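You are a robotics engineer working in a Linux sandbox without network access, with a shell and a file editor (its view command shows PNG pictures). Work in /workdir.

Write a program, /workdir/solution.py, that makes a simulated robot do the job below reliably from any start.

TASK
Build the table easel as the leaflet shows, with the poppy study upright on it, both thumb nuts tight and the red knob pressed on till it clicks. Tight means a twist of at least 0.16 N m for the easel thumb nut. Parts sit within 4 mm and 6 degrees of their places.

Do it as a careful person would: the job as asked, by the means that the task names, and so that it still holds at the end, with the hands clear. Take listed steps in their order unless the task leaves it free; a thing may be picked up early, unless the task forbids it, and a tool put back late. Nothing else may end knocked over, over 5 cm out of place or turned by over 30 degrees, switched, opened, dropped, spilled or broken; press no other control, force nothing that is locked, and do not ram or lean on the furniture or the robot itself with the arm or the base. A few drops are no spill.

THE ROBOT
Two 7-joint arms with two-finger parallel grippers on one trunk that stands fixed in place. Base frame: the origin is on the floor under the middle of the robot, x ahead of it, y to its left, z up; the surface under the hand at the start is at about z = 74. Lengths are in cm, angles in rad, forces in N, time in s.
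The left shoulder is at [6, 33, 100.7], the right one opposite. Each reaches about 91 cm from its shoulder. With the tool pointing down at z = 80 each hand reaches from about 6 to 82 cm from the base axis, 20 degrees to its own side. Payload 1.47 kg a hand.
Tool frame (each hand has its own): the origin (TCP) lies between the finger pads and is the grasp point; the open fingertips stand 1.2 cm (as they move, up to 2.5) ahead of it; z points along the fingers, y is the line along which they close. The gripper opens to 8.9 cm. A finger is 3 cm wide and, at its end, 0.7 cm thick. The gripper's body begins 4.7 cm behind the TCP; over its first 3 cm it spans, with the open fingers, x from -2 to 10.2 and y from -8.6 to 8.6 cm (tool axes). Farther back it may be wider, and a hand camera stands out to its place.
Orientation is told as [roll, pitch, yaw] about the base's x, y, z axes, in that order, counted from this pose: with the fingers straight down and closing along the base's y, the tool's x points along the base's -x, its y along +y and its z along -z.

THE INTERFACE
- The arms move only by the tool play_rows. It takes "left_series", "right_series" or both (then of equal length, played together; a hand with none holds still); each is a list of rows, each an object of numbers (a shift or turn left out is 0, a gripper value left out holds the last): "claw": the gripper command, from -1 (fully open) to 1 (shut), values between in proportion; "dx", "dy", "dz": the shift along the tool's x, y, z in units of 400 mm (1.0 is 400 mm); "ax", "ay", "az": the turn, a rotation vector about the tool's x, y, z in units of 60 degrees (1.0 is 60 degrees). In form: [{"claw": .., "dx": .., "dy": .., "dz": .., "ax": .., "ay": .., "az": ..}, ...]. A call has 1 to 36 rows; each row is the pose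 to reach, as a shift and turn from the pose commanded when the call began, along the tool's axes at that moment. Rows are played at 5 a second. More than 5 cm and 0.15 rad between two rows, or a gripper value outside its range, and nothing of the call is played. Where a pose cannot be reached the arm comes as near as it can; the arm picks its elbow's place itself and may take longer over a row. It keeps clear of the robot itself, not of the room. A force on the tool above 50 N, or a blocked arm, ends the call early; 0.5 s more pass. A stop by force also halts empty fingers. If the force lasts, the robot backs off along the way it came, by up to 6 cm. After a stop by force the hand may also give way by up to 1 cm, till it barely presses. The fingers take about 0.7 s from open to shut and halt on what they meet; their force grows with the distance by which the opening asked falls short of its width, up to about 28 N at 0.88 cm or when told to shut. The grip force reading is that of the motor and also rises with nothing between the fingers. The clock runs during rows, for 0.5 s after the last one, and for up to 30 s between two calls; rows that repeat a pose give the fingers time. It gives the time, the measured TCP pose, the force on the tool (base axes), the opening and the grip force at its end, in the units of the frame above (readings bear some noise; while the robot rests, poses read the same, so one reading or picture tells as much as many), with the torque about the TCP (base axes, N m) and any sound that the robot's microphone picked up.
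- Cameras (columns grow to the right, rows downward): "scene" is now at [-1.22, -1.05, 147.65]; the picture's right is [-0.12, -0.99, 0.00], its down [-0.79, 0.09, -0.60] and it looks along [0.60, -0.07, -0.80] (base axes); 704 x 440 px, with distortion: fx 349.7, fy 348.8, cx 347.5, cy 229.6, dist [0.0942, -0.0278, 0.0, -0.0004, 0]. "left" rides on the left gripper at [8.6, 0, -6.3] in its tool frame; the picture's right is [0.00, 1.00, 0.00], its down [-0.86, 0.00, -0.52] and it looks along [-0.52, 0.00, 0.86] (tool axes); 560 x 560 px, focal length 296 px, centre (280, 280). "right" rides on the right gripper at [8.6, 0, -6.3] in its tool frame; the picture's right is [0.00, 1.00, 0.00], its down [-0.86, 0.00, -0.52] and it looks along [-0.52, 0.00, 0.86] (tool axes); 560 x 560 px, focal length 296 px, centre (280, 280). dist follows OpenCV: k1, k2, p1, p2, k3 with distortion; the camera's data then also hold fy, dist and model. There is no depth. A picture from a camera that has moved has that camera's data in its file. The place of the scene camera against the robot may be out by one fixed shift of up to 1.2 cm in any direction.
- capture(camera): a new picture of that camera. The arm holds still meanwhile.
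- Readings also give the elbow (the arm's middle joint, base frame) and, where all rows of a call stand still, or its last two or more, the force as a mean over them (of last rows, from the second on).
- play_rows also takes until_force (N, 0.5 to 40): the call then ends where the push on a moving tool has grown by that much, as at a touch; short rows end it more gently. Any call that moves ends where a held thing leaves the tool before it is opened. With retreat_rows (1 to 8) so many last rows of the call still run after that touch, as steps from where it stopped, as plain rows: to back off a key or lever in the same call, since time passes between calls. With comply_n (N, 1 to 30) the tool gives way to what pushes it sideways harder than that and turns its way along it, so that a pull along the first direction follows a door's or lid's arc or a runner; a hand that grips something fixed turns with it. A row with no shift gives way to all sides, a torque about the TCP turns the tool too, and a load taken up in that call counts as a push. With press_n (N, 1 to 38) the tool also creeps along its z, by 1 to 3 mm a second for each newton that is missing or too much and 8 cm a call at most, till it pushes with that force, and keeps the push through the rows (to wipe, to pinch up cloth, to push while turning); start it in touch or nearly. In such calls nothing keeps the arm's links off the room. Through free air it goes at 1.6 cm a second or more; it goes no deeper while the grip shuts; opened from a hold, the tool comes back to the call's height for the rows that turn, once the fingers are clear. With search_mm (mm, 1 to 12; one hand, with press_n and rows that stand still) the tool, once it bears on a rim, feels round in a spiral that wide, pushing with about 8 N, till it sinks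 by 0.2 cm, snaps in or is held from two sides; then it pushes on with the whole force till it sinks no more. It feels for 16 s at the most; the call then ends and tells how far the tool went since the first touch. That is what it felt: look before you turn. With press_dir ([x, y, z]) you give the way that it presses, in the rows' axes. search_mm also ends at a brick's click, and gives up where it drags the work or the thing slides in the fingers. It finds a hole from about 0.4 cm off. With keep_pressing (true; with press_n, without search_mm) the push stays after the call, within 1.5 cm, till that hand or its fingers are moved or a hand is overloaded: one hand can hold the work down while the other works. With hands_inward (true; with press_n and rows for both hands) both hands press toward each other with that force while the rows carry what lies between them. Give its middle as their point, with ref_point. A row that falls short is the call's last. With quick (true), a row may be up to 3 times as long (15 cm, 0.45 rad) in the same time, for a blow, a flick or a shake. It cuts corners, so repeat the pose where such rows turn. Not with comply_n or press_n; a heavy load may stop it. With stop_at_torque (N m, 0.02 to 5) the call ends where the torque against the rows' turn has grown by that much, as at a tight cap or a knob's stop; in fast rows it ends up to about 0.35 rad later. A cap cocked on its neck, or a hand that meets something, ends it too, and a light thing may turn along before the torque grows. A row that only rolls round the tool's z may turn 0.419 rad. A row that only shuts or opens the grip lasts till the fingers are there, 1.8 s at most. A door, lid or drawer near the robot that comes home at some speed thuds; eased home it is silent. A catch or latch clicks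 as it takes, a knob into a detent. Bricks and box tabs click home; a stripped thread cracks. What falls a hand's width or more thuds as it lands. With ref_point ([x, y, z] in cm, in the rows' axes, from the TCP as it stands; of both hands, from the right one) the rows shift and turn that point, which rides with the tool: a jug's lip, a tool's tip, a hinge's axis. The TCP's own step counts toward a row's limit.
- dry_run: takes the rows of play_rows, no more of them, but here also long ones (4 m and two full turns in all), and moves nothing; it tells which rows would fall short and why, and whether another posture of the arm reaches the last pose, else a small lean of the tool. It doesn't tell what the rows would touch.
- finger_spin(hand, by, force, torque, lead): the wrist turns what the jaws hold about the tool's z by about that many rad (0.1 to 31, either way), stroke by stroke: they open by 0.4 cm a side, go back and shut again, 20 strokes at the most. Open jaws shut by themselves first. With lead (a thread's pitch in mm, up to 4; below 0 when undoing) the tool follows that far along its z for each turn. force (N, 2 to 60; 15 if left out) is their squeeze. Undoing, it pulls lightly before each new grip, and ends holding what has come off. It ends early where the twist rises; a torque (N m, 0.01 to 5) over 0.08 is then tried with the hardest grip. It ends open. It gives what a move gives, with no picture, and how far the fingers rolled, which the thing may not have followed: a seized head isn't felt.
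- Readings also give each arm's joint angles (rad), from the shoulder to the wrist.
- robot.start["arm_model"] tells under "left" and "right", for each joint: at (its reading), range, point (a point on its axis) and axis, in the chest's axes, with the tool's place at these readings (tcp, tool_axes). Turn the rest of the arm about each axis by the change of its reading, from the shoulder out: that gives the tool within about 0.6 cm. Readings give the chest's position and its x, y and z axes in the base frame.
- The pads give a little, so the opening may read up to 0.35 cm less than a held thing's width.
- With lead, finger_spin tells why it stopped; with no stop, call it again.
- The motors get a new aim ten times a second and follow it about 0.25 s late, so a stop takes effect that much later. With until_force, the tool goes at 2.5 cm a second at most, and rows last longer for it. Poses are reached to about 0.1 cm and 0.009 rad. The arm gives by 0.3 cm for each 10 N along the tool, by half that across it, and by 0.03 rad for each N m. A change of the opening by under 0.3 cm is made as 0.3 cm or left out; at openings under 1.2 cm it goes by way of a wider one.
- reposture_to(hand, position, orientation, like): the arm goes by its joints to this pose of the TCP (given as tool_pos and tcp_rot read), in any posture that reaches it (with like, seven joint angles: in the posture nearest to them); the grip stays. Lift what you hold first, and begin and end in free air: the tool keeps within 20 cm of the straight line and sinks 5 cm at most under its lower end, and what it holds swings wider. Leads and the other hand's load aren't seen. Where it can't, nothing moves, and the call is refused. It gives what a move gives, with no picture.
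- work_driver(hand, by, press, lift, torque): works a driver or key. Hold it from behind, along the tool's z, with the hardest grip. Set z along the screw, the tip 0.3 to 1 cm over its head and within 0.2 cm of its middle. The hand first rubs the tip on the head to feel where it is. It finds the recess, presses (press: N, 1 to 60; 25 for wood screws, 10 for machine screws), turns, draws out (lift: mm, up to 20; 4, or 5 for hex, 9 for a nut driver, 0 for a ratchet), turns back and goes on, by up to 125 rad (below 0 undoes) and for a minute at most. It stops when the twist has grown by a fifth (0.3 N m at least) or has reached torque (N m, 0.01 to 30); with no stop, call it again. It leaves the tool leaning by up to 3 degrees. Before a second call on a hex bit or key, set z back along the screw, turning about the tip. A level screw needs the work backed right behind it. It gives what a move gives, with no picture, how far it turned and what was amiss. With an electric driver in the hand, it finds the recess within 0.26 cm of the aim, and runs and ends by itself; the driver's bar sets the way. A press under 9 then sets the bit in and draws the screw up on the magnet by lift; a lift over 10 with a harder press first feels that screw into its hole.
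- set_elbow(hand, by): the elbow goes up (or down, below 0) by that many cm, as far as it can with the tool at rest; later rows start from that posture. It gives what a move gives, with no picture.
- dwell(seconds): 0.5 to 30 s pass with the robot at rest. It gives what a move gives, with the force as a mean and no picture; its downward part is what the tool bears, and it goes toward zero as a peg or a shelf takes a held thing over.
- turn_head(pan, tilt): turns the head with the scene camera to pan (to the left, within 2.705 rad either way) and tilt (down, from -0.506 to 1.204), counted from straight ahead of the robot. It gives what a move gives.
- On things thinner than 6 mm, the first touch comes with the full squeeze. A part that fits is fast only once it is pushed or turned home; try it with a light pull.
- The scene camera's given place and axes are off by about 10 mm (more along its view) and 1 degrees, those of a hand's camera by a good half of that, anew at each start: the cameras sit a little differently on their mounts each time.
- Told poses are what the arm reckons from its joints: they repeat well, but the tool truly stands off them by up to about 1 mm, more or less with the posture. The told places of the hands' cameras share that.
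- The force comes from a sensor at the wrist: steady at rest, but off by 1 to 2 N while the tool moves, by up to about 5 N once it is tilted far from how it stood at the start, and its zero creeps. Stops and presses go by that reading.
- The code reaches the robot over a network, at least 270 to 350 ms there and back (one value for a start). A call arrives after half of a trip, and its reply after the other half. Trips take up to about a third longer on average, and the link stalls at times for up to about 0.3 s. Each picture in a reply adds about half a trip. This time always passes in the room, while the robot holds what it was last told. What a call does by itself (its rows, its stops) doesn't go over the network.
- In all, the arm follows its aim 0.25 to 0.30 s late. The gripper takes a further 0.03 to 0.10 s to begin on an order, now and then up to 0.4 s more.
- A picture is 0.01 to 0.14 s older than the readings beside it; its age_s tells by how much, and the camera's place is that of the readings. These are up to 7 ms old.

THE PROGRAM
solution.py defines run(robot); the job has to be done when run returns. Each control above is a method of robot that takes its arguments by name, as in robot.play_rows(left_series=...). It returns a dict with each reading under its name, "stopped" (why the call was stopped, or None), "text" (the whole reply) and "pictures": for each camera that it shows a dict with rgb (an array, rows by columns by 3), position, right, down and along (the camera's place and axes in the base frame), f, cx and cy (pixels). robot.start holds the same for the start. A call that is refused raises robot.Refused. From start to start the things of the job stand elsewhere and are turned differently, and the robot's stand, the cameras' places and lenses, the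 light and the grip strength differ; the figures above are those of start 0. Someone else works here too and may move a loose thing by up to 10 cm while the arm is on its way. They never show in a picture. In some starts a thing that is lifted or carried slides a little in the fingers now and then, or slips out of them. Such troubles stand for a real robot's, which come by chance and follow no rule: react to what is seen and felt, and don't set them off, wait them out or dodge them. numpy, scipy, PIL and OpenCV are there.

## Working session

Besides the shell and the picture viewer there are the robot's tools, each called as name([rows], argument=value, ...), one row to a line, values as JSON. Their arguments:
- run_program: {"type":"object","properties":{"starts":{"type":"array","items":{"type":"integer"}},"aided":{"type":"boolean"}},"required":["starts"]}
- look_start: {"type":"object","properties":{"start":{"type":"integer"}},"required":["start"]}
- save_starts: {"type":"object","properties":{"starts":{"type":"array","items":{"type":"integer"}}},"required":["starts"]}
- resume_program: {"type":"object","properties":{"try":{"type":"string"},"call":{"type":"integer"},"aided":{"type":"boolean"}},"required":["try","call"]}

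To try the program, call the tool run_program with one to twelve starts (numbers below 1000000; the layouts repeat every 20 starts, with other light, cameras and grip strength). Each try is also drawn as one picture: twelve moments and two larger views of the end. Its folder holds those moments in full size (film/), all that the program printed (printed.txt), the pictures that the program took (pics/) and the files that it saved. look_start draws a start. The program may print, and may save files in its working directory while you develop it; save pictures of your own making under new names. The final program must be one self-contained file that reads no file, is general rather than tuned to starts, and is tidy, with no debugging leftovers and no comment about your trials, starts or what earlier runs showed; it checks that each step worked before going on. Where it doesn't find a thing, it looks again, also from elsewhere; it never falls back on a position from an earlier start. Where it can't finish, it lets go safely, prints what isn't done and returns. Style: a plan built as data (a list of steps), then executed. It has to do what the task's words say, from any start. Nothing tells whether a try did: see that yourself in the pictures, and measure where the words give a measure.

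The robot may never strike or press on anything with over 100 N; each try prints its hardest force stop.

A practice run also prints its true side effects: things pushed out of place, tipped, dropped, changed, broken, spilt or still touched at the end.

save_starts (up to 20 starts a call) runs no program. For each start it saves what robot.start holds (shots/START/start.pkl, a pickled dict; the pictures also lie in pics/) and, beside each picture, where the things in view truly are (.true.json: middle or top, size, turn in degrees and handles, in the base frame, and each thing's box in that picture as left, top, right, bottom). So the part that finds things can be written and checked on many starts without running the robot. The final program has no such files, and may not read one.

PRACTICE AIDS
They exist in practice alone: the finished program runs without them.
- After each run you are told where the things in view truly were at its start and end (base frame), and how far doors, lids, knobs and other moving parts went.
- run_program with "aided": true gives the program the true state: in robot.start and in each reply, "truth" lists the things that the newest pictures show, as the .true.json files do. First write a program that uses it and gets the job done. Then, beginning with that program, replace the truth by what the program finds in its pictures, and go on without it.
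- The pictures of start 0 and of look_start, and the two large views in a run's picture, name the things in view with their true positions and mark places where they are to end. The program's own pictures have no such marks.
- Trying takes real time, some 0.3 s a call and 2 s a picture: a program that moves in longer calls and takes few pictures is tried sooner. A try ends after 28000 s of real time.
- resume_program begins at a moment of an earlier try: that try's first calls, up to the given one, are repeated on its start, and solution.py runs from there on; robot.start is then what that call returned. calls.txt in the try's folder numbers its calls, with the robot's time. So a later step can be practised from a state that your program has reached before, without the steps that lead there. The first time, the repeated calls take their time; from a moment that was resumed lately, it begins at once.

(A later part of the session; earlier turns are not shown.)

```bash
cd /workdir && cat src/f_parts.py && cat mk.py && cat devrun.py
```

```text
# ---------------------------------------------------------------------------- the parts

def base_shape():
    arc = [(11.5, 7.55), (11.37, 7.87), (11.05, 8.0)]
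    half = arc + [(-x, y) for x, y in arc[::-1]]
    shape = Shape().prism(half + [(-x, -y) for x, y in half], "z", 0, 2.8, ends=(False, True))
    for x in (-7.5, 7.5):
        shape.window(x, 2, 2.8, 0.84, 0.84).window(x, 5.05, 2.8, 0.54, 1.84)
    shape.ring((-7, -5, 2.8), Z, 2.27, hole=True).ring((7, -5, 2.8), Z, 1.87, hole=True)
    return shape.window(0, 2, 2.8, 1.04, 0.54).solid((-11.5, -8, 0), (11.5, 8, 2.8))


def upright_shape():
    shape = Shape().block((-0.8, -0.8, 0), (0.8, 0.8, 17.3)).rod(0.27, 17.3, 19.7, ends=(False, True))
    for side in (-Y, Y):
        shape.ring(0.8 * side + 5.6 * Z, side, 0.44, hole=True).mark("dark", side, 0.8 * side + 5.6 * Z)
    for side in (-X, X, -Y, Y):
        shape.mark("white", side, 18.2 * Z, 18.7 * Z, 19.2 * Z)
    for side in (-X, X):
        shape.mark("beech", side, 0.8 * side + 5.6 * Z)
    return shape


def mast_shape():
    shape = Shape().block((-1, -0.5, 0), (1, 0.5, 23.6)).rod(0.3, 23.6, 24.4, ends=(False, True))
    for side in (-Y, Y):
        shape.mark("beech", side, 0.2 * side + 24.05 * Z)
    return shape


def study_shape():
    shape = Shape().block((-6.2, -0.25, 0), (6.2, 0.25, 13.8))
    return shape.mark("poppy", -Y, (-2, -0.25, 10), (-1, -0.25, 9), (2.5, -0.25, 7))


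def brace_shape():
    outline = [(-1.55, 0), (2, 0), (2, 2.4), (-1, 4.8), (-2, 4.8), (-2, 2.05), (-1.55, 2.05)]
    shape = Shape().prism(outline, "x", -0.5, 0.5)
    shape.solid((-0.5, -1.55, 0), (0.5, 2, 2.4)).solid((-0.5, -2, 2.05), (0.5, -1, 4.8))
    slope = Boxes.of(((-0.5, 0, -1.8), (0.5, 3.84, 0))).at(shift(0, -1, 4.8) @ turn(X, -0.6747))
    shape.hull += slope
    shape.core += slope.grown(-0.04)
    return shape


def ledge_shape():
    outline = [(-2.55, 0), (2.55, 0), (2.55, 1.4), (-0.75, 1.4), (-0.75, 2.2), (-1.25, 2.2),
               (-1.25, 1.4), (-2.05, 1.4), (-2.05, 2.2), (-2.55, 2.2)]
    shape = Shape().prism(outline, "x", -10, 10)
    shape.slab((-10, -2.55, 0), (10, 2.55, 1.4),
               (-7.5, 0.95, 0.88, 0.88), (0, 0.95, 1.09, 0.59), (7.5, 0.95, 0.88, 0.88))
    return shape.solid((-10, -2.55, 1.3), (10, -2.05, 2.2)).solid((-10, -1.25, 1.3), (10, -0.75, 2.2))


def rail_shape():
    shape = Shape().prism([(-1.2, 0), (1.2, 0), (1.2, 1.2), (-1.2, 1.2)], "x", -9.2, 9.2)
    for x, (z, face) in itertools.product((-7.5, 7.5), ((0, -Z), (1.2, Z))):
        shape.ring((x, 0, z), face, 0.38, hole=True)
    return shape.slab((-9.2, -1.2, 0), (9.2, 1.2, 1.2), (0, 0, 1.09, 0.59))


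def clamp_shape():
    outline = [(-1.85, 0), (-1.3, 0), (-1.3, 0.6), (1.15, 0.6), (1.15, 0), (1.85, 0), (1.85, 1.8),
               (-1.85, 1.8)]
    shape = Shape().prism(outline, "x", -2.6, 2.6)
    shape.slab((-2.6, -1.85, 0.6), (2.6, 1.85, 1.8), (0, 0.5, 1.06, 0.56))
    shape.solid((-2.6, -1.85, 0), (2.6, -1.3, 0.7)).solid((-2.6, 1.15, 0), (2.6, 1.85, 0.7))
    return shape.mark("dark", Z, (0, 0.6, 1.8)).mark("beech", Z, (0, -0.6, 1.8))


def washer_shape():
    return Shape().rod(1.0, 0, 0.3).ring(0 * Z, -Z, 0.34, hole=True).ring(0.3 * Z, Z, 0.34, hole=True)


def nut_shape():
    shape = Shape().rod(1.17, 0.37, 1.3).rod(0.55, 0, 0.37, ends=(True, False))
    return shape.ring(0 * Z, -Z, 0.3, hole=True).ring(1.3 * Z, Z, 0.3, hole=True)


def cup_shape(radius, height, inner):
    return Shape().rod(radius, 0, height).ring((0, 0, height), Z, inner, hole=True)


def knob_shape():
    profile = (0.89, 0), (0.89, 0.96), (1.03, 1.35), (1.09, 1.77), (0.49, 2.29)
    shape = Shape().ring(0 * Z, -Z, 0.89).ring(0 * Z, -Z, 0.32, hole=True)
    shape.ring(1.77 * Z, Z, 1.09, faces=((0.75, 0.66), (-0.14, 1)))
    shape.ring(2.29 * Z, Z, 0.49, faces=((1, 0), (0.75, 0.66)))
    for bottom, top in zip(profile, profile[1:]):
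        shape.cone(bottom, top)
    return shape


def pin_shape():
    shape = Shape().rod(0.4, -2.52, 2.52, axis=Y)
    return shape.ring(2.6 * Y, Y, 0.32, hole=True).ring(-2.6 * Y, -Y, 0.32, hole=True)


def tray_shape():
    shape = Shape().block((-7.4, -3, 0), (7.4, 3, 0.6))
    for x in (-5.7, -1.9):
        shape.solid((x - 0.7, -0.55, 0.6), (x + 0.7, 2.3, 1.6))
    for x in (1.9, 5.7):
        shape.block((x - 0.5, -2, 0.6), (x + 0.5, 2, 1.5))
    return shape


def leaflet_shape():
    slope = shift(0, 0, 0.5) @ turn(X, -0.495)
    shape = Shape().line((-21, 0, 0.5), (21, 0, 0.5), -Y, -Y)
    for x in (-21, 21):
        shape.line((x, 0, 0.5), moved(slope, (x, 0, 20)), Z - Y, Z - Y)
    shape.hull = Boxes.of(((-21.2, 0, 0), (21.2, 2, 31))).at(slope) + Boxes.of(((-21.2, 0, 0), (21.2, 15, 1)))
    shape.core = shape.hull.grown(-0.4)
    return shape


SPARE = 6    # grips that cost this much serve only to carry a part, not to build it in


@dataclass(eq=False)
class Grip:
    """The tool's pose in a part's frame, the part's width there, how unwelcome the grip is, how
    far each finger opens, and how much farther the fingertips feel for what the part lies on."""
    T: np.ndarray
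    width: float
    cost: float
    play: float = 0.7
    dip: float = 0.0


def grips(points, pointing, cameras, width, leans, cost=0.0, play=0.7, dip=0.0, corner=False):
    """Grips whose fingertips reach as deep as a point, with the camera on one of the given sides.

    leans maps each lean about the line of closing to its cost; below 0 the hand leans toward the
    camera. With corner, a leaning fingertip has its leading corner near the point.
    """
    found = []
    for point, camera, (lean, extra) in itertools.product(points, cameras, leans.items()):
        square = pose(point, np.column_stack([camera, np.cross(pointing, camera), pointing]))
        tip = shift(corner * 0.7 * np.sign(lean), 0, -TIP_CORNER * abs(np.sin(lean)))
        T = square @ tip @ turn(Y, lean) @ shift(0, 0, -finger_reach(width))
        found.append(Grip(T, width, cost + extra, play, dip))
    return found


def slanted(point, side, width, top=Z):
    """Grips from between a side and the top, to turn a part that lies with one of them up so that
    the other is."""
    return (grips([point], -side, (top,), width, {-0.6: SPARE + 2.5})
            + grips([point], -side, (-top,), width, {0.98: SPARE + 2.5}))


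@dataclass(eq=False)
class Kind:
    """A sort of thing: its look, its grips, the ways in which it can lie (the usual one first),
    and either the turns that change nothing about it or the axis about which it is round."""
    name: str
    shape: Shape
    colour: str
    grips: list = ()
    lies: tuple = (SAME,)
    turns: tuple = (SAME,)
    axis: np.ndarray = None

    def __post_init__(self):
        self.rests = []
        for T in self.lies:
            corners = self.shape.body.at(T).corners().reshape(-1, 3)
            middle = (corners.min(0) + corners.max(0)) / 2
            self.rests.append(shift(-middle[0], -middle[1], -corners[:, 2].min()) @ T)
        corners = self.shape.body.corners().reshape(-1, 3)
        self.middle, self.half = (corners.min(0) + corners.max(0)) / 2, np.ptp(corners, axis=0) / 2
        self.swing = np.minimum(0.5 / np.sqrt((self.half ** 2).sum() - self.half ** 2), 0.25)
        if self.axis is not None:
            self.turns = [T @ turn(self.axis, k * PI / 8) for T in self.turns for k in range(16)]

    def makeshifts(self, T):
        """Grips from above on the thing in any pose, to take it out of a tight place."""
        up, length, found = T[2, :3], np.diag(self.half)[self.half.argmax()], []
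        height = moved(T, self.middle)[2] - self.shape.body.at(T).corners()[..., 2].min()
        shares = (0, -0.55, 0.55) if self.half.max() > 4 else (0,)
        for closing, half in zip(np.eye(3), self.half):
            if half < 3.5 and abs(closing @ up) < 0.72:
                down = unit(closing * (closing @ up) - up)
                side, tip = np.cross(closing, down), self.middle + min(height - 0.15, 1.2) * down
                found += grips([tip + share * length for share in shares], down, (side, -side),
                               2 * half, {0: 0, 0.45: 1, -0.45: 1}, SPARE + 2.2, play=0.5)
        return found

    def like(self, A, B, cm, rad):
        """Whether two poses of this kind of thing are much the same."""
        agreement = np.einsum("ij,kij->k", A[:3, :3], B[:3, :3] @ np.array(self.turns)[:, :3, :3])
        return (np.linalg.norm(moved(A, self.middle) - moved(B, self.middle)) < cm
                and agreement.max() > 1 + 2 * np.cos(rad))

    def suited(self, wishes, rest):
        """Those of the wishes (arm, grip) that come from above when it lies in that way."""
        return {(arm, grip): cost for (arm, grip), cost in wishes.items()
                if (rest @ np.array(self.turns) @ grip.T)[:, 2, 2].min() < -0.4}

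    def stands_round(self, T):
        """Whether it is round about the vertical in a pose."""
        return self.axis is not None and abs(T[2, :3] @ self.axis) > 0.9

    def settled(self, T):
        """The axes of the pose, tipped into the nearest way of lying if that is near."""
        turns = np.array(self.turns)[:, :3, :3]
        ups = np.vstack([turns @ rest[2, :3] for rest in self.rests])
        up = ups[(ups @ T[2, :3]).argmax()]
        tilt = np.arccos(min(up @ T[2, :3], 1))
        if 0.08 < tilt < 0.6:
            return turn(unit(np.cross(T[:3, :3] @ up, Z)), tilt)[:3, :3] @ T[:3, :3]
        return None


HALF_TURN = (SAME, turn(Z, PI))
ON_BACK, ON_SIDE, OVER = turn(X, -PI / 2), turn(Y, PI / 2), turn(Y, PI)
FAR = {0.55: SPARE, 0.8: SPARE + 0.5, 1.0: SPARE + 1}    # leans that fetch a thing from far off
LEANS = {0: 0, 0.3: 0.5, -0.3: 0.5}
CUPS = {0.35: 0, 0.6: 0.3, -0.35: 0.5, 0: 0.5, -0.6: 0.8, 0.85: 0.8, -0.85: 1.2}
POSTS = {-0.26: 0, -0.1: 0.6, -0.45: 1.0}

KINDS = {kind.name: kind for kind in (
    Kind("base", base_shape(), "beech", (
        grips([(-7, -7.3, 1.5)], -Z, (X, -X), 1.4, {0: 0, 0.25: 1}, play=1.1)
        + grips([(-10.05, -5, 1.5)], -Z, (Y, -Y), 2.9, {0: 0, 0.25: 1}, play=1.1)
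        + grips([(7, -7.06, 1.5)], -Z, (X, -X), 1.88, {0: 0.7, 0.25: 1.7}, play=0.75)
        + grips([(9.81, -5, 1.5)], -Z, (Y, -Y), 3.38, {0: 0.7, 0.25: 1.7}, play=0.75))),
    Kind("leaflet", leaflet_shape(), "white"),
    Kind("tray", tray_shape(), "walnut"),
    Kind("stand", Shape().block((-6.9, -3, 0), (6.9, 3, 3.3)), "walnut"),
    Kind("study", study_shape(), "white",
         grips([(-3.5, 0, 12.1), (3.5, 0, 12.1)], -Z, (X, -X), 0.5, LEANS), (ON_BACK,)),
    Kind("ledge", ledge_shape(), "beech", (
        grips([(4.25, 0, 0.15)], -Z, (X,), 5.1, {0.2: 0})
        + grips([(-4.25, 0, 0.15)], -Z, (-X,), 5.1, {0.2: 0})
        + grips([(x, 0, 0.2) for x in (-4, 0, 4)], -Z, (X, -X), 5.1, LEANS, SPARE)
        + grips([(x, -1.65, 1.52) for x in (-4, 0, 4)], -Z, (X, -X), 1.8, {0: 3}, SPARE, 0.45)
        + grips([(x, 0, 0.9) for x in (-5, -2, 2, 5)], Z, (X, -X), 5.1, {0: 0}, SPARE)
        + grips([(x, 0.4, 0.7) for x in (-4, 4)], -Y, (X, -X), 1.4, {0: 0}, SPARE)
        + grips([(x, -0.4, 1.1) for x in (-4, 4)], Y, (X, -X), 2.2, {0: 0}, SPARE)),
        (SAME, OVER @ turn(X, 0.238), ON_BACK, inv(ON_BACK))),
    Kind("rail", rail_shape(), "beech", (
        grips([(-3.75, 0, 0.2), (3.75, 0, 0.2)], -Z, (X,), 2.4, {0: 0, 0.25: 0.5, -0.25: 0.7})
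        + grips([(-3.75, 0.8, 0.6), (3.75, 0.8, 0.6)], Y, (X,), 1.2, LEANS, SPARE)),
        (SAME, ON_BACK), HALF_TURN + tuple(shift(0, 0, 1.2) @ OVER @ T for T in HALF_TURN)),
    Kind("upright", upright_shape(), "beech", (
        grips([(0, 0.6, 9), (0, 0.6, 11)], Y, (Z,), 1.6, POSTS)
        + grips([(0.6, 0, 9)], X, (Z,), 1.6, POSTS, 1)
        + grips([(0, 0.6, z) for z in (4, 9, 14)], Y, (Z, -Z), 1.6, {0: 0, 0.5: 0.5}, SPARE)
        + grips([(0.6, 0, z) for z in (4, 9, 14)], X, (Z, -Z), 1.6, {0: 0, 0.5: 0.5}, SPARE)),
        (ON_BACK, ON_SIDE @ ON_BACK), HALF_TURN),
    Kind("mast", mast_shape(), "walnut", (
        grips([(0, 0.35, 11.5), (0, 0.35, 13.5)], Y, (Z,), 2.0, POSTS)
        + grips([(0, 0.35, z) for z in (7, 12, 17)], Y, (Z, -Z), 2.0, {0: 0, 0.4: 0.5}, SPARE)
        + grips([(0.7, 0, z) for z in (7, 17)], X, (Z, -Z), 1.0, {0: 0}, SPARE)),
        (ON_BACK, ON_SIDE @ ON_BACK), HALF_TURN),
    Kind("clamp", clamp_shape(), "beech", (
        grips([(0, 0, 0.75)], -Z, (Y, -Y), 5.2, LEANS, 0.3)
        + grips([(0, 0, 0.2)], -Z, (X, -X), 3.7, {**LEANS, **FAR})
        + grips([(0, 0, 0.2)], -Z, (Y, -Y), 5.2, FAR)
        + grips([(0, 0, 1.55)], Z, (X, -X), 3.7, LEANS, SPARE)
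        + grips([(0, 0, 1.55)], Z, (Y, -Y), 5.2, LEANS, SPARE)),
        (SAME, OVER, ON_BACK, inv(ON_BACK), ON_SIDE, inv(ON_SIDE))),
    Kind("brace", brace_shape(), "walnut", (
        grips([(0, -0.1, 2.3)], -Z, (Y,), 1.0, {-0.46: 0, -0.62: 0.4})
        + grips([(0, -0.1, 2.3)], -Z, (-Y,), 1.0, {0.46: 1.5, 0.7: 0.8})
        + grips([(0, 0, 1.5)], -Z, (Y, -Y), 1.0, {0: SPARE, **FAR})
        + slanted((-0.35, 0, 1.45), X, 4.0) + slanted((0.35, 0, 1.45), -X, 4.0)),
        (SAME, ON_SIDE, inv(ON_SIDE), ON_BACK)),
    Kind("pot", cup_shape(2.18, 5.0, 1.94), "clay", (
        grips([(0, 0, 2.3)], -Z, (X,), 4.4, CUPS) + grips([(0, 0, 2.0)], Z, (X,), 4.4, LEANS, SPARE)),
        (SAME, ON_BACK, OVER), axis=Z),
    Kind("beaker", cup_shape(1.77, 6.2, 1.53), "green", (
        grips([(0, 0, 2.6)], -Z, (X,), 3.6, CUPS) + grips([(0, 0, 2.2)], Z, (X,), 3.6, LEANS, SPARE)),
        (SAME, ON_BACK, OVER), axis=Z),
    Kind("knob", knob_shape(), "red", (
        grips([(0, 0, 0.7)], -Z, (X,), 2.2, {0: 0}, corner=True)
        + grips([(0, 0, 0.3)], -Z, (X,), 2.2, FAR, corner=True) + slanted((-0.75, 0, 1.3), X, 2.2)),
        (SAME, turn(X, 0.11) @ ON_BACK), axis=Z),
    Kind("nut", nut_shape(), "brass", (
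        grips([(0, 0, 0.25)], -Z, (X,), 2.35, {0: 0, **FAR}, corner=True)
        + slanted((-1.0, 0, 1.2), X, 2.35) + slanted((-1.0, 0, 0.25), X, 2.35, -Z)),
        (SAME, ON_BACK, OVER), axis=Z),
    Kind("washer", washer_shape(), "white", (
        grips([(0, 0, -0.2)], -Z, (X,), 2.0, {0: 0}, play=0.4)
        + grips([(0, 0, 0.15)], -Z, (X,), 2.0, {0: 3}, play=0.4, dip=0.35)),
        turns=(SAME, shift(0, 0, 0.3) @ OVER), axis=Z),
    Kind("pin", pin_shape(), "brass", (
        grips([(0, -2.35, -1.25)], -Z, (-Y,), 0.8, {-0.44: 0}, play=0.5)
        + grips([(0, -2.6, -1.1)], -Z, (-Y,), 0.8, {-0.2: 0.6, 0: 1.2}, play=0.5)
        + grips([(0, y, -0.2) for y in (-3.1, -2.5, 0)], -Z, (Y, -Y), 0.8, {0: SPARE}, play=0.4,
                dip=0.3)),
        turns=HALF_TURN, axis=Y))}
HOLDERS = dict(stand=[("study", shift(0, 0, 0.6))],
               tray=[("pin", shift(-5.7, 0, 2)), ("pin", shift(-1.9, 0, 2)),
                     ("washer", shift(1.9, 0, 1.5)), ("washer", shift(5.7, 0, 1.5))])


"""mk.py [until] [resume state]: writes the development solution.py"""
import sys, dev
until=sys.argv[1] if len(sys.argv)>1 else ''; res=sys.argv[2] if len(sys.argv)>2 else ''
extra=open(sys.argv[3]).read() if len(sys.argv)>3 else ''
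open('/workdir/solution.py','w').write(dev.source()+open('logger.py').read()+open('devrun.py').read()+f'UNTIL={until!r}\nRESUME={res and "/workdir/"+res!r}\n'+extra)
# development harness, appended to the sources by mk.py
import pickle, time, traceback, os
_F = open("dbg.txt", "w"); _ROBOT = [None]; _N = [0]
def _fmt(x):
    if isinstance(x, np.ndarray): return np.array2string(x, precision=3, suppress_small=True, max_line_width=300).replace("\n", "")
    if isinstance(x, (float, np.floating)): return f"{x:.3f}"
    if isinstance(x, (tuple, list)): return "[" + " ".join(map(_fmt, x)) + "]"
    return str(x)
def LOG(*a):
    r = _ROBOT[0]; _F.write(f"{r.n:4d} {r.t:6.1f} " + " ".join(map(_fmt, a)) + "\n"); _F.flush()
def SHOW(views, sightings):
    _N[0] += 1
    out = []
    for v in views:
        out.append((v.call, [(s.linearise([])[0].astype('f4'), s.miss.astype('f4'), s.trust.astype('f4')) for s in sightings if s.view is v and len(s)]))
    with open("show.pkl", "ab") as f: pickle.dump((_N[0], out), f)
    return f"#{_N[0]}"
_capture = Arm.capture
def _cap(self, other):
    if _ROBOT[0].t > 2700: raise Impasse("dev time limit")
    v = _capture(self, other); v.call = _ROBOT[0].n; return v
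Arm.capture = _cap
def save_state(b, name):
    sc = b.scene; ref = lambda c: None if c is None else ('base' if c is sc.base else c.side)
    st = dict(things=[(ref(t.carrier), None if t.guess is None else (t.guess.T, t.guess.nominal), t.offset, t.seat) for t in sc.things],
              top=sc.top, bare=sc.bare, edge=sc.near_edge, site=b.site, built={k: sc.things.index(t) for k, t in b.built.items()},
              mounts=[a.mount.T for a in b.arms], model={**{k: _START[k] for k in ("arm_model", "chest position", "chest axes")}},
              pos=[_ROBOT[0].last[s + "_tool_pos"] for s in ("left", "right")], call=_ROBOT[0].n)
    pickle.dump(st, open(f"state_{name.replace(' ', '_')}.pkl", "wb")); LOG("STATE", name)
def load_state(b, st):
    sc = b.scene
    for t, (c, g, o, seat) in zip(sc.things, st["things"]):
        t.carrier = sc.base if c == 'base' else None; t.offset = o; t.seat = seat
        if g is not None: t.guess = Guess(g[1]); t.guess.T = g[0]
    sc.top, sc.bare, sc.near_edge, b.site = st["top"], st["bare"], st["edge"], st["site"]
    b.built = {k: sc.things[i] for k, i in st["built"].items()}
    for a, T in zip(b.arms, st["mounts"]): a.mount.T = T if abs(T[:3, 3]).max() > 5 else CAMERA @ T
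def run(robot):
    global _START
    robot = _ROBOT[0] = Logged(robot); st = None
    if RESUME:
        st = pickle.load(open(RESUME, "rb")); robot.start = {**st["model"], **robot.start}; robot.n = st["call"]
        robot.start["pictures"] = {s: dict(position=[0, 0, 0], right=X, down=Y, along=Z) for s in ("left", "right")}
    _START = robot.start
    b = Builder(robot); done = None
    try:
        if st: load_state(b, st)
        else: b.take_stock(); save_state(b, "stock")
        for step in PLAN:
            if step.name in b.built: continue
            LOG("==== STEP", step.name)
            b.do(step); done = step.name; save_state(b, step.name)
            if step.name == UNTIL: break
    except (Trouble, Impasse) as e:
        LOG("GAVE UP", traceback.format_exc()); print("trouble:", e)
    except Exception as e:
        LOG("CRASH", traceback.format_exc()); print("crash:", repr(e))
    if not UNTIL:
        try: b.stand_down()
        except Exception as e: LOG("CRASH", traceback.format_exc()); print("crash:", repr(e))
    print("done up to", done, "t", robot.t, "wall", round(time.time() - robot.t0))
```

```bash
cd /workdir && sed -n 300,356p src/j_build.py && cat src/i_handle.py
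```

```text
        """How awkward a step is, and the way of doing it that is least so. What comes from a
        holder has to go in as it is taken."""
        kind, options = KINDS[step.kind], []
        wishes = self.wishes(kind, SPARE)
        if self.scene.slots(kind):
            wishes = {(s.arm, s.grip) for thing in self.scene.loose() if thing.kind is kind
                      for s in self.picks(thing, wishes)} or wishes
        for way in filter(None, (step, step.otherwise)):
            found = self.seatings(way, wishes, base, things)
            options.append((found[0].cost + (way is not step) if found else HOPELESS, way))
        return min(options, key=lambda option: option[0])

    def fetch(self, step):
        """Gets the step's part into a hand so that it can be put in place; gives that stance."""
        scene, kind = self.scene, KINDS[step.kind]
        fitting = self.wishes(kind, SPARE)

        def seatings(wishes, without):
            return self.seatings(step, wishes, scene.base.T, scene.boxes(without))

        for _ in range(12):
            arm = next((arm for arm in self.arms if arm.load), None)
            if arm and arm.load.kind is not kind:
                self.empty_hand(arm)
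                continue
            if arm and arm.grip.cost < SPARE:
                held = self.held(arm)
                as_meant = (gap(held.T, arm.grip.T) < np.array([0.45, 0.1])).all()
                for grip in [held] + [arm.grip] * bool(as_meant):
                    for stance in seatings([(arm, grip)], [arm.load]):
                        return stance
            things = [arm.load] if arm else [t for t in scene.loose() if t.kind is kind]
            things = [t for t in things if not t.level] or things
            finals = {(s.arm, s.grip): s.cost for s in seatings(fitting, things[:1])[::-1]}
            if not finals:
                blocked = seatings(fitting, scene.movable() + things)
                if not blocked:
                    self.site = None
                    raise Trouble("no hand reaches the place")
                if arm:
                    self.empty_hand(arm)
                self.clear(blocked[0].sweep().grown(1.2))
            elif arm:
                LOG("regrip", kind.name)
                self.regrip(arm, finals)
            else:
                options = [(s.cost + finals[s.arm, s.grip], thing, s)
                           for thing in things for s in self.picks(thing, finals)]
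                if options:
                    self.take(*min(options, key=lambda option: option[0])[1:])
                else:
                    LOG("relay", kind.name)
                    self.take_up(things[0], finals)
        raise Trouble(f"no {kind.name} could be taken up in a way that serves")

    # ---- lining it up by sight

# ---------------------------------------------------------------------------- handling parts

class Handler(Mover):
    """Finds loose parts, takes them up and sets them down."""
    ABOVE = pose(0.35 * Z)    # a part is planned to be set down so much higher than it will be
    work_room = Boxes()       # where parts are better not set down

    def look(self, *arms):
        return [arm.capture(self.other(arm)) for arm in arms]

    def overview(self, arm, spots):
        """Pictures from above; each spot is the camera's position and the hand's yaw and lean."""
        views = []
        for position, yaw, lean in spots:
            T = pose(axes=DOWN) @ turn(Z, yaw) @ turn(Y, lean)
            tools = np.array([shift(*(position - (T @ CAMERA)[:3, 3]))
                              @ T @ turn(Z, slack) for slack in (0, 0.4, -0.4)])
            q, costs = self.postures(arm, tools, self.obstacles(arm))
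            costs[arm.hand(WIDE_OPEN).gaps(tools, self.obstacles(arm)) < 2] = np.inf
            best = np.argmin(costs + (0, 1, 1))
            if costs[best] < np.inf and self.attempt_travel(arm, tools[best], q[best]):
                views += self.look(arm)
        return views

    def survey(self, aside=0.0):
        """Pictures of the whole table from both hands."""
        views = []
        for arm, y, side in zip(self.arms, (14, -30), (1, -1)):
            views += self.overview(arm, [((31, y + aside, 116), 0, 0.25),
                                         ((44, y - aside, 116), side * PI / 2, 0.25),
                                         ((60, y + aside, 116), PI, 0.54)])
        return views

    def views_round(self, point):
        """Pictures of a place on the table from three sides, by an empty hand."""
        arm = min(self.arms, key=lambda arm: 100 * bool(arm.load)
                  + np.linalg.norm(point + 4 * Y - arm.linkage.shoulder))
        tall = any(np.linalg.norm((t.T[:3, 3] - point)[:2]) < 25 for t in self.scene.riders())
        height, out = 41 if tall else 32, (point - arm.linkage.shoulder) * (1, 1, 0)
        middle = arm.linkage.shoulder * (1, 1, 0) + unit(out) * np.clip(np.linalg.norm(out), 32, 58)
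        bearing, spots = -np.arctan2(out[1], out[0]), []
        for swing, lean in ((PI, 0.54), (PI / 2, 0.3), (-PI / 2, 0.3)):
            side = (pose(axes=DOWN) @ turn(Z, bearing + swing))[:3, 0]
            spots.append((middle + (TABLE + height) * Z + side * (0.54 - lean) * height,
                          bearing + swing, lean))
        return self.overview(arm, spots)

    def take_stock(self):
        """Calibrates the cameras and finds everything, looking again for what is missing."""
        scene, views = self.scene, []
        for aside in (0, 9, -9):
            views += self.survey(aside)
            if not scene.base.guess and scene.calibrate(views):
                for arm in self.arms[::-1]:
                    x, y = scene.base.T[:2, 3]
                    views += self.overview(arm, [((min(x - 3, 62), y, 106), PI, 0.54)])
                scene.calibrate(views)
            if scene.base.guess:
                scene.chart_table(views)
                scene.take_stock(views, ANYHOW if aside < 0 else AS_USUAL)
                scene.refine(views)
                scene.chart_table(views)
            LOG("missing", [t.kind.name for t in scene.things if not t.guess])
            if len(scene.known()) == len(scene.things):
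                return
        raise Trouble("not found: " + ", ".join(t.kind.name for t in scene.things if not t.guess))

    def relocate(self, thing, near):
        """Looks for a thing that is not where it was thought to be, and checks the others too."""
        scene, views = self.scene, self.look(*self.arms)
        for more, least in ((list, 0.8), (lambda: self.views_round(near), scene.SURE - 0.05),
                            (self.survey, 0.6), (lambda: self.survey(9), 0.5)):
            views += more()
            if scene.find(thing, views, ON_ANY_SIDE if more is list else ANYHOW, least):
                LOG("found again:", thing.kind.name, thing.T[:3, 3], thing.T[2, :3], thing.level)
                return scene.review(views, [thing]) if more is not list else None
        raise Trouble(f"the {thing.kind.name} cannot be found")

    # ---- taking up

    def wishes(self, kind, below=np.inf):
        """The pairs of arm and grip for a kind of part, with their costs, up to some cost."""
        return {(arm, grip): grip.cost
                for arm in self.arms for grip in kind.grips if grip.cost < below}

    def picks(self, thing, wishes, gone=()):
        """Stances for taking a thing where it is, if some others were gone. A grip that has
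        failed on it costs more."""
        parts = [thing.T @ T for T in thing.kind.turns]
        found = self.stances(wishes, parts, thing.exit, self.scene.boxes([thing, *gone]))
        for stance in found:
            stance.cost += thing.misses[stance.arm, stance.grip]
        return sorted(found, key=lambda stance: stance.cost)

    def grasp(self, thing, stance):
        """Closes the hand on a thing. If a look shows it elsewhere, it is only found again."""
        arm, grip = stance.arm, stance.grip
        opening = grip.width + 2 * grip.play
        LOG("grasp", thing.kind.name, arm.side, (list(thing.kind.grips) + thing.makeshifts + [grip]).index(grip), round(stance.cost, 2), stance.T[:3, 3])
        self.travel(arm, stance.hover, stance.q, stance.sweep(), opening)
        if not self.scene.confirms(self.look(arm), thing) and not thing.carrier:
            self.relocate(thing, thing.T[:3, 3])
            return False
        part = thing.T @ thing.kind.turns[stance.tag]
        if thing.kind.axis is not None:
            part = pose(part[:3, 3], aligned(stance.T @ inv(grip.T), part, thing.kind.axis))
        goal = part @ grip.T
        LOG("off by", gap(goal, stance.T))
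        if (gap(goal, stance.T) > np.array([1.0, 0.2])).any():
            return False
        way = stance.hover[:3, 3] - stance.T[:3, 3]
        sides = hand_boxes(opening + 2).at(along(goal, way, [0.35, 0.6]))
        near = 1 if sides.touch(self.scene.boxes([thing]), 0.5) or not thing.level else 0.6
        arm.move(pose(near * way) @ goal, opening=opening)
        arm.move(goal, step=0.5, until_force=5)
        if gap(goal, arm.tool)[0] < 0.3 and self.still_there(arm, thing):
            if grip.dip:
                arm.move(goal @ shift(0, 0, grip.dip), step=0.07, until_force=2)
            arm.set_fingers(0)
            if -0.5 < arm.opening - grip.width < 0.3:
                thing.set(inv(arm.tool) @ part, arm, shift(0, 0, finger_reach(grip.width) - 0.7))
                arm.load, arm.grip, arm.clicked = thing, grip, False
                return True
            arm.set_fingers(opening)
        LOG("missed")
        thing.misses[arm, grip] += 1
        arm.move(pose(way) @ goal)
        if thing.misses.total() % 2 == 0 and not thing.carrier:
            self.scene.find(thing, self.views_round(thing.T[:3, 3]), ANYHOW, 0.6)
        return False

    def still_there(self, arm, thing):
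        """Whether a last look from between the open fingers leaves no doubt about the thing."""
        seen, nudge = self.scene.sightings(thing, self.look(arm)), Guess(cm=0.1, rad=0.01)
        seen[0].chain = seen[0].chain + [nudge]
        fit(seen, [nudge])
        LOG("still there", len(seen[0]), support(seen), SHOW([seen[0].view], seen))
        return len(seen[0]) < 40 or support(seen) > 0.45

    def take(self, thing, stance):
        """Grasps and lifts a thing, and sees how it sits in the fingers."""
        arm, way = stance.arm, thing.exit
        if not self.grasp(thing, stance):
            return False
        arm.move(pose(unit(way)) @ arm.aim, pose(way) @ arm.aim)
        self.check_load(arm)
        return True

    def check_load(self, arm, *others, earlier=()):
        """Measures the held thing anew, with any things that it is to meet; gives the sightings
        of those."""
        if not arm.holds():
            raise Trouble(f"the {arm.load.kind.name} is no longer in the fingers")
        views = self.look(arm, self.other(arm)) if others else self.look(arm)
        places = [thing.T for thing in others]
        _, *seen = self.scene.measure(views, [arm.load, *others], earlier)
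        guess = arm.load.guess
        LOG("in hand", to_twist(inv(guess.nominal) @ guess.T))
        if (gap(guess.nominal, guess.T) > np.array([0.25, 0.04])).any():
            guess.settle((1, 0, 1, 0, 1, 0))
        for thing, sightings, T in zip(others, seen, places):
            if gap(T, thing.T)[0] > 1.5 or in_view(sightings) and support(sightings) < 0.45:
                raise Trouble(f"the {thing.kind.name} is not where it was")
        return sum(seen, [])

    # ---- setting down

    def held(self, arm):
        """The grip that the hand has on its load, as last seen."""
        return Grip(inv(arm.load.local), arm.grip.width, 0, arm.grip.play)

    def let_go(self, arm):
        arm.load, arm.engaged = None, False
        arm.set_fingers(min(arm.grip.width + 2 * arm.grip.play, WIDE_OPEN))
        self.withdraw(arm, 1.5)

    def set_down(self, arm, stance):
        """Carries the load to a stance over the table and leaves it there."""
        thing = arm.load
        self.travel(arm, stance.hover, stance.q, stance.sweep())
        part = inv(self.ABOVE) @ stance.T @ inv(stance.grip.T)
        self.check_load(arm)
        goal = part @ inv(thing.local)
        arm.move(pose(0.7 * thing.LIFT) @ goal)
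        if not arm.move(pose(0.8 * Z) @ goal, step=0.5, until_force=5):
            raise Trouble(f"something is in the way of the {thing.kind.name}")
        arm.move(pose(-0.3 * Z) @ goal, step=0.12, until_force=2.5)
        thing.set(part)
        thing.misses.clear()
        self.let_go(arm)

    def spots(self, thing, keep_out, rest):
        """Free places for a thing in holders and on the table, the likeliest to serve first."""
        scene, kind = self.scene, thing.kind
        x, y = np.mgrid[scene.near_edge + 3:78:3, -51:40:3].reshape(2, -1)
        points = np.column_stack([x, y, np.full(len(x), TABLE)])
        reach = np.min([np.linalg.norm((points - arm.linkage.shoulder)[:, :2], axis=1)
                        for arm in self.arms], 0)
        cost = (0.03 * np.linalg.norm(points - thing.T[:3, 3], axis=1) + ((reach - 46) / 14) ** 2
                + 2 * np.exp((scene.near_edge - x) / 7))
        yaws = [0] if kind.stands_round(rest) else np.arange(12) * PI / 6
        places = np.array([pose(p) @ turn(Z, yaw) for p in points for yaw in yaws])
        poses, body = places @ rest, kind.shape.body
        gaps = np.minimum(body.gaps(poses, scene.boxes([thing])), body.gaps(poses, keep_out) + 1.0)
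        a, b, _ = abs(body.at(rest).corners()).max((0, 1)) + 2
        floor = np.mgrid[-a:a:int(2 * a) * 1j, -b:b:int(2 * b) * 1j, 0:1].reshape(3, -1)
        cells = Chart.cells((places[:, :3, :3] @ floor + places[:, :3, 3:]).transpose(0, 2, 1))
        cells = np.clip(cells, 0, np.array(Chart.SIZE) - 1)
        free = scene.bare[cells[..., 0], cells[..., 1]].all(1) & (gaps > 1.3)
        cost = np.repeat(cost, len(yaws)) + 0.5 * (3 - gaps) + self.random.uniform(0, 0.6, len(poses))
        order = np.argsort(cost + 3 * (body.gaps(poses, self.work_room) < 0))
        others = [t.T[:3, 3] for t in scene.known([thing]) if t.kind is kind]
        slots = [T for T in scene.slots(kind) if all(np.linalg.norm(T[:3, 3] - p) > 1.5 for p in others)]
        return slots + list(poses[order[free[order]]])

    def putting(self, thing, nows, laters, keep_out):
        """A stance, if there is one, for setting a thing down with one of the wishes in nows, such
        that one of those in laters can take it up again. If none of nows can set it down the
        usual way up, it is laid on a side from which another grip can."""
        kind, turns, things = thing.kind, thing.kind.turns, self.scene.boxes([thing])
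        size, rests = 24 if len(turns) < 8 else 4, kind.rests[:1]
        if not kind.suited(nows, rests[0]):
            laters = kind.suited(self.wishes(kind), rests[0])
            rests = [rest for rest in kind.rests if kind.suited(nows, rest) and kind.suited(laters, rest)]
        for rest in rests:
            spots = self.spots(thing, keep_out, rest)
            for first in range(0, min(len(spots), 16 * size), size):
                parts = np.array([T @ spin for T in spots[first:first + size] for spin in turns])
                puts, again = self.stances(nows, self.ABOVE @ parts, thing.LIFT, things), {}
                for s in self.stances(laters, parts, thing.LIFT, things)[::-1] if puts else []:
                    again[s.tag // len(turns)] = s.cost + laters[s.arm, s.grip]
                options = [(s.cost + nows[s.arm, s.grip] + again[s.tag // len(turns)], s)
                           for s in puts if s.tag // len(turns) in again]
                if options:
                    return min(options, key=lambda option: option[0])[1]
        return None

    def hand_over(self, arm, wanted):
        """Passes the load to the other hand, in the air and in one of the wanted grips; tells
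        whether there was a way to."""
        thing, taker, obstacles = arm.load, self.other(arm), self.obstacles(arm)
        holder = hand_boxes(arm.opening + 2 * arm.grip.play).at(along(SAME, -Z, (0, 3)))
        parts = [pose((40, 0, 116), R) @ pose(-thing.kind.middle)
                 for R in Rotation.from_quat(self.random.normal(size=(80, 4))).as_matrix()]
        tools, options = parts @ inv(thing.local), []
        q, costs = self.postures(arm, tools, obstacles)
        costs[arm.hand().gaps(tools, obstacles + self.trunk) < 3] = np.inf
        wanted = [grip for who, grip in wanted if who is taker and not taker.load]
        for grip, (tag, spin) in itertools.product(wanted, enumerate(thing.kind.turns)):
            sweep = hand_boxes(grip.width + 2 * grip.play).at(spin @ along(grip.T, -grip.T[:3, 2], (0, 3, 7)))
            if len(options) < 300 and not sweep.at(thing.local).touch(holder, 0.3):
                goals = parts @ spin @ grip.T
                hovers = goals @ shift(0, 0, -7)
                postures, total = self.postures(taker, hovers, obstacles)
                total += costs + grip.cost
                total[sweep.gaps(parts, obstacles + self.trunk) < 2] = np.inf
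                options += [(k, Stance(taker, grip, goals[k], hovers[k], postures[k], total[k], tag))
                            for k in np.flatnonzero(total < np.inf)]
        for k, stance in sorted(options, key=lambda option: option[1].cost)[:60]:
            links = arm.linkage.links(q[k][None]), taker.linkage.links(stance.q[None])
            if stance.sweep().touch(links[0], 2.5) or links[1].touch(holder.at(tools[k]), 2.5):
                continue
            LOG("hand over", thing.kind.name)
            with contextlib.suppress(NoWay):
                arm.engaged = False
                self.travel(arm, tools[k], q[k])
                arm.engaged = True
                if not self.grasp(thing, stance):
                    break
                self.let_go(arm)
                return True
        arm.engaged = False
        return False

    def set_aside(self, arm, laters, keep_out=Boxes()):
        """Sets the load down where one of the wishes in laters, or else any, can take it again.
        If this hand cannot, the other one does."""
        thing = arm.load
        for holder in (arm, self.other(arm)):
            if holder is arm or self.hand_over(arm, self.wishes(thing.kind, SPARE)):
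                for wishes in (laters, self.wishes(thing.kind)):
                    stance = self.putting(thing, {(holder, self.held(holder)): 0}, wishes, keep_out)
                    if stance:
                        return self.set_down(holder, stance)
        raise Trouble(f"the {thing.kind.name} can be neither set down nor handed over")

    def regrip(self, arm, wanted):
        """Brings the load nearer to being held in one of the wanted ways."""
        kind = arm.load.kind
        stance = self.putting(arm.load, {(arm, self.held(arm)): 0}, wanted, Boxes())
        if stance:
            self.set_down(arm, stance)
        elif not (self.hand_over(arm, wanted) or self.hand_over(arm, self.wishes(kind, SPARE))):
            self.set_aside(arm, wanted)

    def take_up(self, thing, laters, keep_out=Boxes(), waiting=()):
        """Takes up a loose thing, best in a grip that can set it down for one of the wishes in
        laters, and gives the arm. Loose parts that hem it in go first, but not those that are
        themselves waiting for it."""
        waiting = [thing, *waiting]
        for _ in range(5):
            wishes = list(itertools.product(self.arms, thing.kind.grips + thing.makeshifts))
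            picks = {(s.arm, s.grip): s for s in self.picks(thing, wishes)[::-1]}
            if not picks:
                hemmed = self.picks(thing, wishes, set(self.scene.movable()) - set(waiting))
                if not hemmed:
                    raise Trouble(f"no hand can get at the {thing.kind.name}")
                self.clear(hemmed[0].sweep().grown(1.2), waiting)
                continue
            nows = {wish: s.cost for wish, s in sorted(picks.items(), key=lambda p: p[1].cost)[:8]}
            put = self.putting(thing, nows, laters, keep_out)
            pick = picks[(put.arm, put.grip) if put else next(iter(nows))]
            if self.take(thing, pick):
                return pick.arm
        raise Trouble(f"the {thing.kind.name} could not be taken up")

    def shift_thing(self, thing, keep_out, waiting=()):
        """Moves a loose part out of some room, to where it is easy to take up again."""
        laters = self.wishes(thing.kind, 0.5)
        self.set_aside(self.take_up(thing, laters, keep_out, waiting), laters, keep_out)

    def empty_hand(self, arm):
        if arm.load:
            self.set_aside(arm, self.wishes(arm.load.kind, 0.5))

    def clear(self, boxes, waiting=()):
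        """Moves the loose parts that lie within the boxes to places outside them."""
        for thing in self.scene.movable():
            if thing not in waiting and thing.shape.hull.at(thing.T).touch(boxes):
                LOG("clearing", thing.kind.name)
                self.shift_thing(thing, boxes.grown(0.5), waiting)
```

```bash
cd /workdir && for r in runs/020_start*; do echo $r; grep -E "seated" $r/dbg.txt | awk '{ $1="";$2=""; print }' | grep -E "pin" ; done | head -80; grep -E "pin|seated|pushed|left " runs/021_start63/dbg.txt | tail -50
```

```text
runs/020_start52
  seated right pin [ 0.016 -0.005 0.013 0.001 0. 0.002] share 0.207 0.500 True
  seated right pin [ 0.102 -0.033 -0.012 -0.001 -0. -0.03 ] share 0.427 0.500 True
  seated right pin [ 0.057 -0.037 -0.042 0.006 0. -0.059] share 0.400 0.500 True
  seated left pin [ 0.01 -0.005 -0. 0.004 0. 0.01 ] share 0.873 0.500 True
runs/020_start53
  seated right pin [ 0.024 0.009 -0.003 0. -0. 0.006] share 0.856 0.500 True
  seated left pin [-0.02 0.02 0.027 -0.001 0. -0.002] share 0.703 0.500 True
  seated left pin [-0.022 -0.023 0.019 -0.007 -0. 0.002] share 0.810 0.500 True
runs/020_start54
  seated right pin [ 0.028 -0.855 -0.07 0.005 -0. 0.004] share 0.843 0.500 False
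  seated right pin [ 0.029 -0.856 -0.063 0.01 0. 0.003] share 0.805 0.500 False
  seated right pin [ 0.007 -0.877 0.01 0.041 0. 0.01 ] share 0.848 0.500 False
  seated right pin [ 0.028 -0.047 0.002 0.008 0. 0.003] share 0.791 0.500 True
  seated left pin [ 0.033 -0.012 0.003 -0.002 0. 0.011] share 0.892 0.500 True
runs/020_start55
  seated right pin [-0.017 -0.031 -0.026 0.01 -0. 0.001] share 0.903 0.500 True
  seated left pin [ 0.031 -0.018 0.026 0.004 -0. 0.006] share 0.746 0.500 True
  seated left pin [ 0.027 -0.025 0.023 0.007 0. 0.007] share 0.784 0.500 True
runs/020_start56
  seated right pin [ 0.019 -0.025 -0.05 0.012 0. 0.004] share 0.742 0.500 True
  seated right pin [ 0.021 -0.141 -0.039 -0.001 0. 0.004] share 0.857 0.500 True
  seated left pin [ 0.015 -0.022 0.002 0.004 -0. 0.005] share 0.881 0.500 True
runs/020_start57
  seated right pin [ 0.011 -0.029 0.026 0.006 0. -0.004] share 0.882 0.500 True
  seated left pin [ 0.006 -0.015 0.014 -0.001 0. -0.002] share 0.827 0.500 True
runs/020_start58
  seated right pin [ 0.017 -0.193 -0.016 0.001 -0. -0.001] share 0.909 0.500 True
  seated left pin [ 0.005 -0.008 0.003 0.004 0. -0.001] share 0.871 0.500 True
runs/020_start59
  seated right pin [ 0.009 -0.001 0.006 -0.001 0. 0.007] share 1.000 0.500 True
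  seated left pin [-0.018 0.038 0.056 -0.006 0. -0.006] share 0.800 0.500 True
runs/020_start60
  seated right pin [ 0.021 0.027 0.008 -0.006 -0. 0.009] share 0.812 0.500 True
  seated left pin [ 0.003 0.016 0.022 0.007 -0. -0.001] share 0.857 0.500 True
runs/020_start61
  seated right pin [-0.018 -0.037 -0.001 -0.002 0. -0.003] share 0.776 0.500 True
runs/020_start62
  seated right pin [ 0.015 -0.017 -0.01 0.006 0. -0.004] share 0.848 0.500 True
  seated left pin [ 0.012 0.015 0.053 -0.008 -0. 0.005] share 0.789 0.500 True
runs/020_start63
 194  350.7 measured [[pin [25 34] 0.620] [upright [31 151] 0.750] [base [228 173] 0.920]] 1.000 #11
 194  350.7 measured [[pin [27 34] 0.710] [upright [31 151] 0.740] [base [227 174] 0.930]] 3.000 #12
 194  350.7 measured [[pin [27 34] 0.700] [upright [29 151] 0.750] [base [228 174] 0.920]] 9.000 #13
 195  353.8 pushed -0.450 of -0.450
 197  353.8 measured [[pin [25 35] 0.780] [upright [6 153] 0.740] [base [234 174] 0.940]] 1.000 #14
 197  353.8 measured [[pin [26 35] 0.800] [upright [6 153] 0.740] [base [234 174] 0.930]] 3.000 #15
 197  353.8 measured [[pin [25 33] 0.840] [upright [6 153] 0.760] [base [234 174] 0.930]] 9.000 #16
 198  358.6 pushed 0.630 of 0.600
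 199  360.4 pushed 0.980 of 1.000
 201  360.4 measured [[pin [21 17] 0.870] [upright [6 153] 0.760] [base [245 174] 0.920]] 1.000 #17
 202  363.9 pushed 2.940 of 2.900
 203  366.0 pushed 3.380 of 3.400
 203  366.0 left 0.022
 208  370.2 measured [[pin [38 27] 0.510] [base [176 270] 0.930]] 1.000 #21
 208  370.2 measured [[pin [38 29] 0.810] [base [176 270] 0.920]] 3.000 #22
 208  370.2 seated right pin [ 0.006 -0.351 -0.011  0.001  0.    -0.002] share 0.806 0.500 True
 208  370.2 STATE right pin
 208  370.2 ==== STEP left pin
 208  370.2 grasp pin left 1 1.200 [ 30.118 -23.439  77.622]
 210  376.4    left reposture_to None force [0.4 0.7 0.9] opening 8.880
 211  378.1    left reposture_to None force [0.3 0.1 0.3] opening 8.880
 212  380.0    left reposture_to None force [0.  0.3 0.2] opening 8.880
 213  380.0 measured [[pin [50] 0.880]] 1.000 #23
 214  382.9    left play_rows None force [0.3 0.3 0.3] opening 1.760
 215  385.8    left play_rows None force [0.4 0.3 0.4] opening 1.760
 217  387.6    left play_rows None force [0.3 0.3 0.4] opening 0.760
 218  389.1    left play_rows None force [ 0.2  0.4 -0.1] opening 0.760
 219  389.1 measured [[pin [19] 0.890]] 1.000 #25
 219  389.1 seating left 1.730 [0 -6.400 0]
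 220  392.9    left reposture_to None force [0.1 0.7 0. ] opening 0.760
 223  396.4 measured [[pin [19 30] 0.980] [upright [20 170] 0.850] [base [214 241] 0.940]] 1.000 #26
 224  399.8    left play_rows None force [0.3 0.4 0.2] opening 0.760
 224  399.8 pushed -0.440 of -0.450
 226  399.8 measured [[pin [21 25] 0.930] [upright [13 171] 0.840] [base [269 230] 0.950]] 1.000 #27
 227  404.4    left play_rows None force [0.4 0.4 0.1] opening 0.760
 227  404.4 pushed 0.550 of 0.600
 228  406.5    left play_rows None force [0.5 0.4 0. ] opening 0.760
 228  406.5 pushed 1.020 of 1.000
 230  406.5 measured [[pin [15 16] 0.970] [upright [15 164] 0.820] [base [294 234] 0.940]] 1.000 #28
 231  410.2    left play_rows None force [ 0.3  0.4 -0.3] opening 0.760
 231  410.2 pushed 2.930 of 2.900
 232  412.3    left play_rows None force [0.4 0.3 0.1] opening 0.760
 232  412.3 pushed 3.400 of 3.400
 232  412.3 left 0.000
 233  413.6    left play_rows None force [0.4 0.3 0.5] opening 1.760
 234  415.1    left play_rows None force [0.4 0.5 0.2] opening 1.760
 235  416.8    left play_rows None force [0.4 0.4 0.2] opening 8.840
 237  416.8 measured [[pin [33 27] 0.800] [base [280 259] 0.950]] 1.000 #30
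 237  416.8 seated left pin [-0.    -0.017  0.017 -0.001  0.     0.014] share 0.800 0.500 True
 237  416.8 STATE left pin
```

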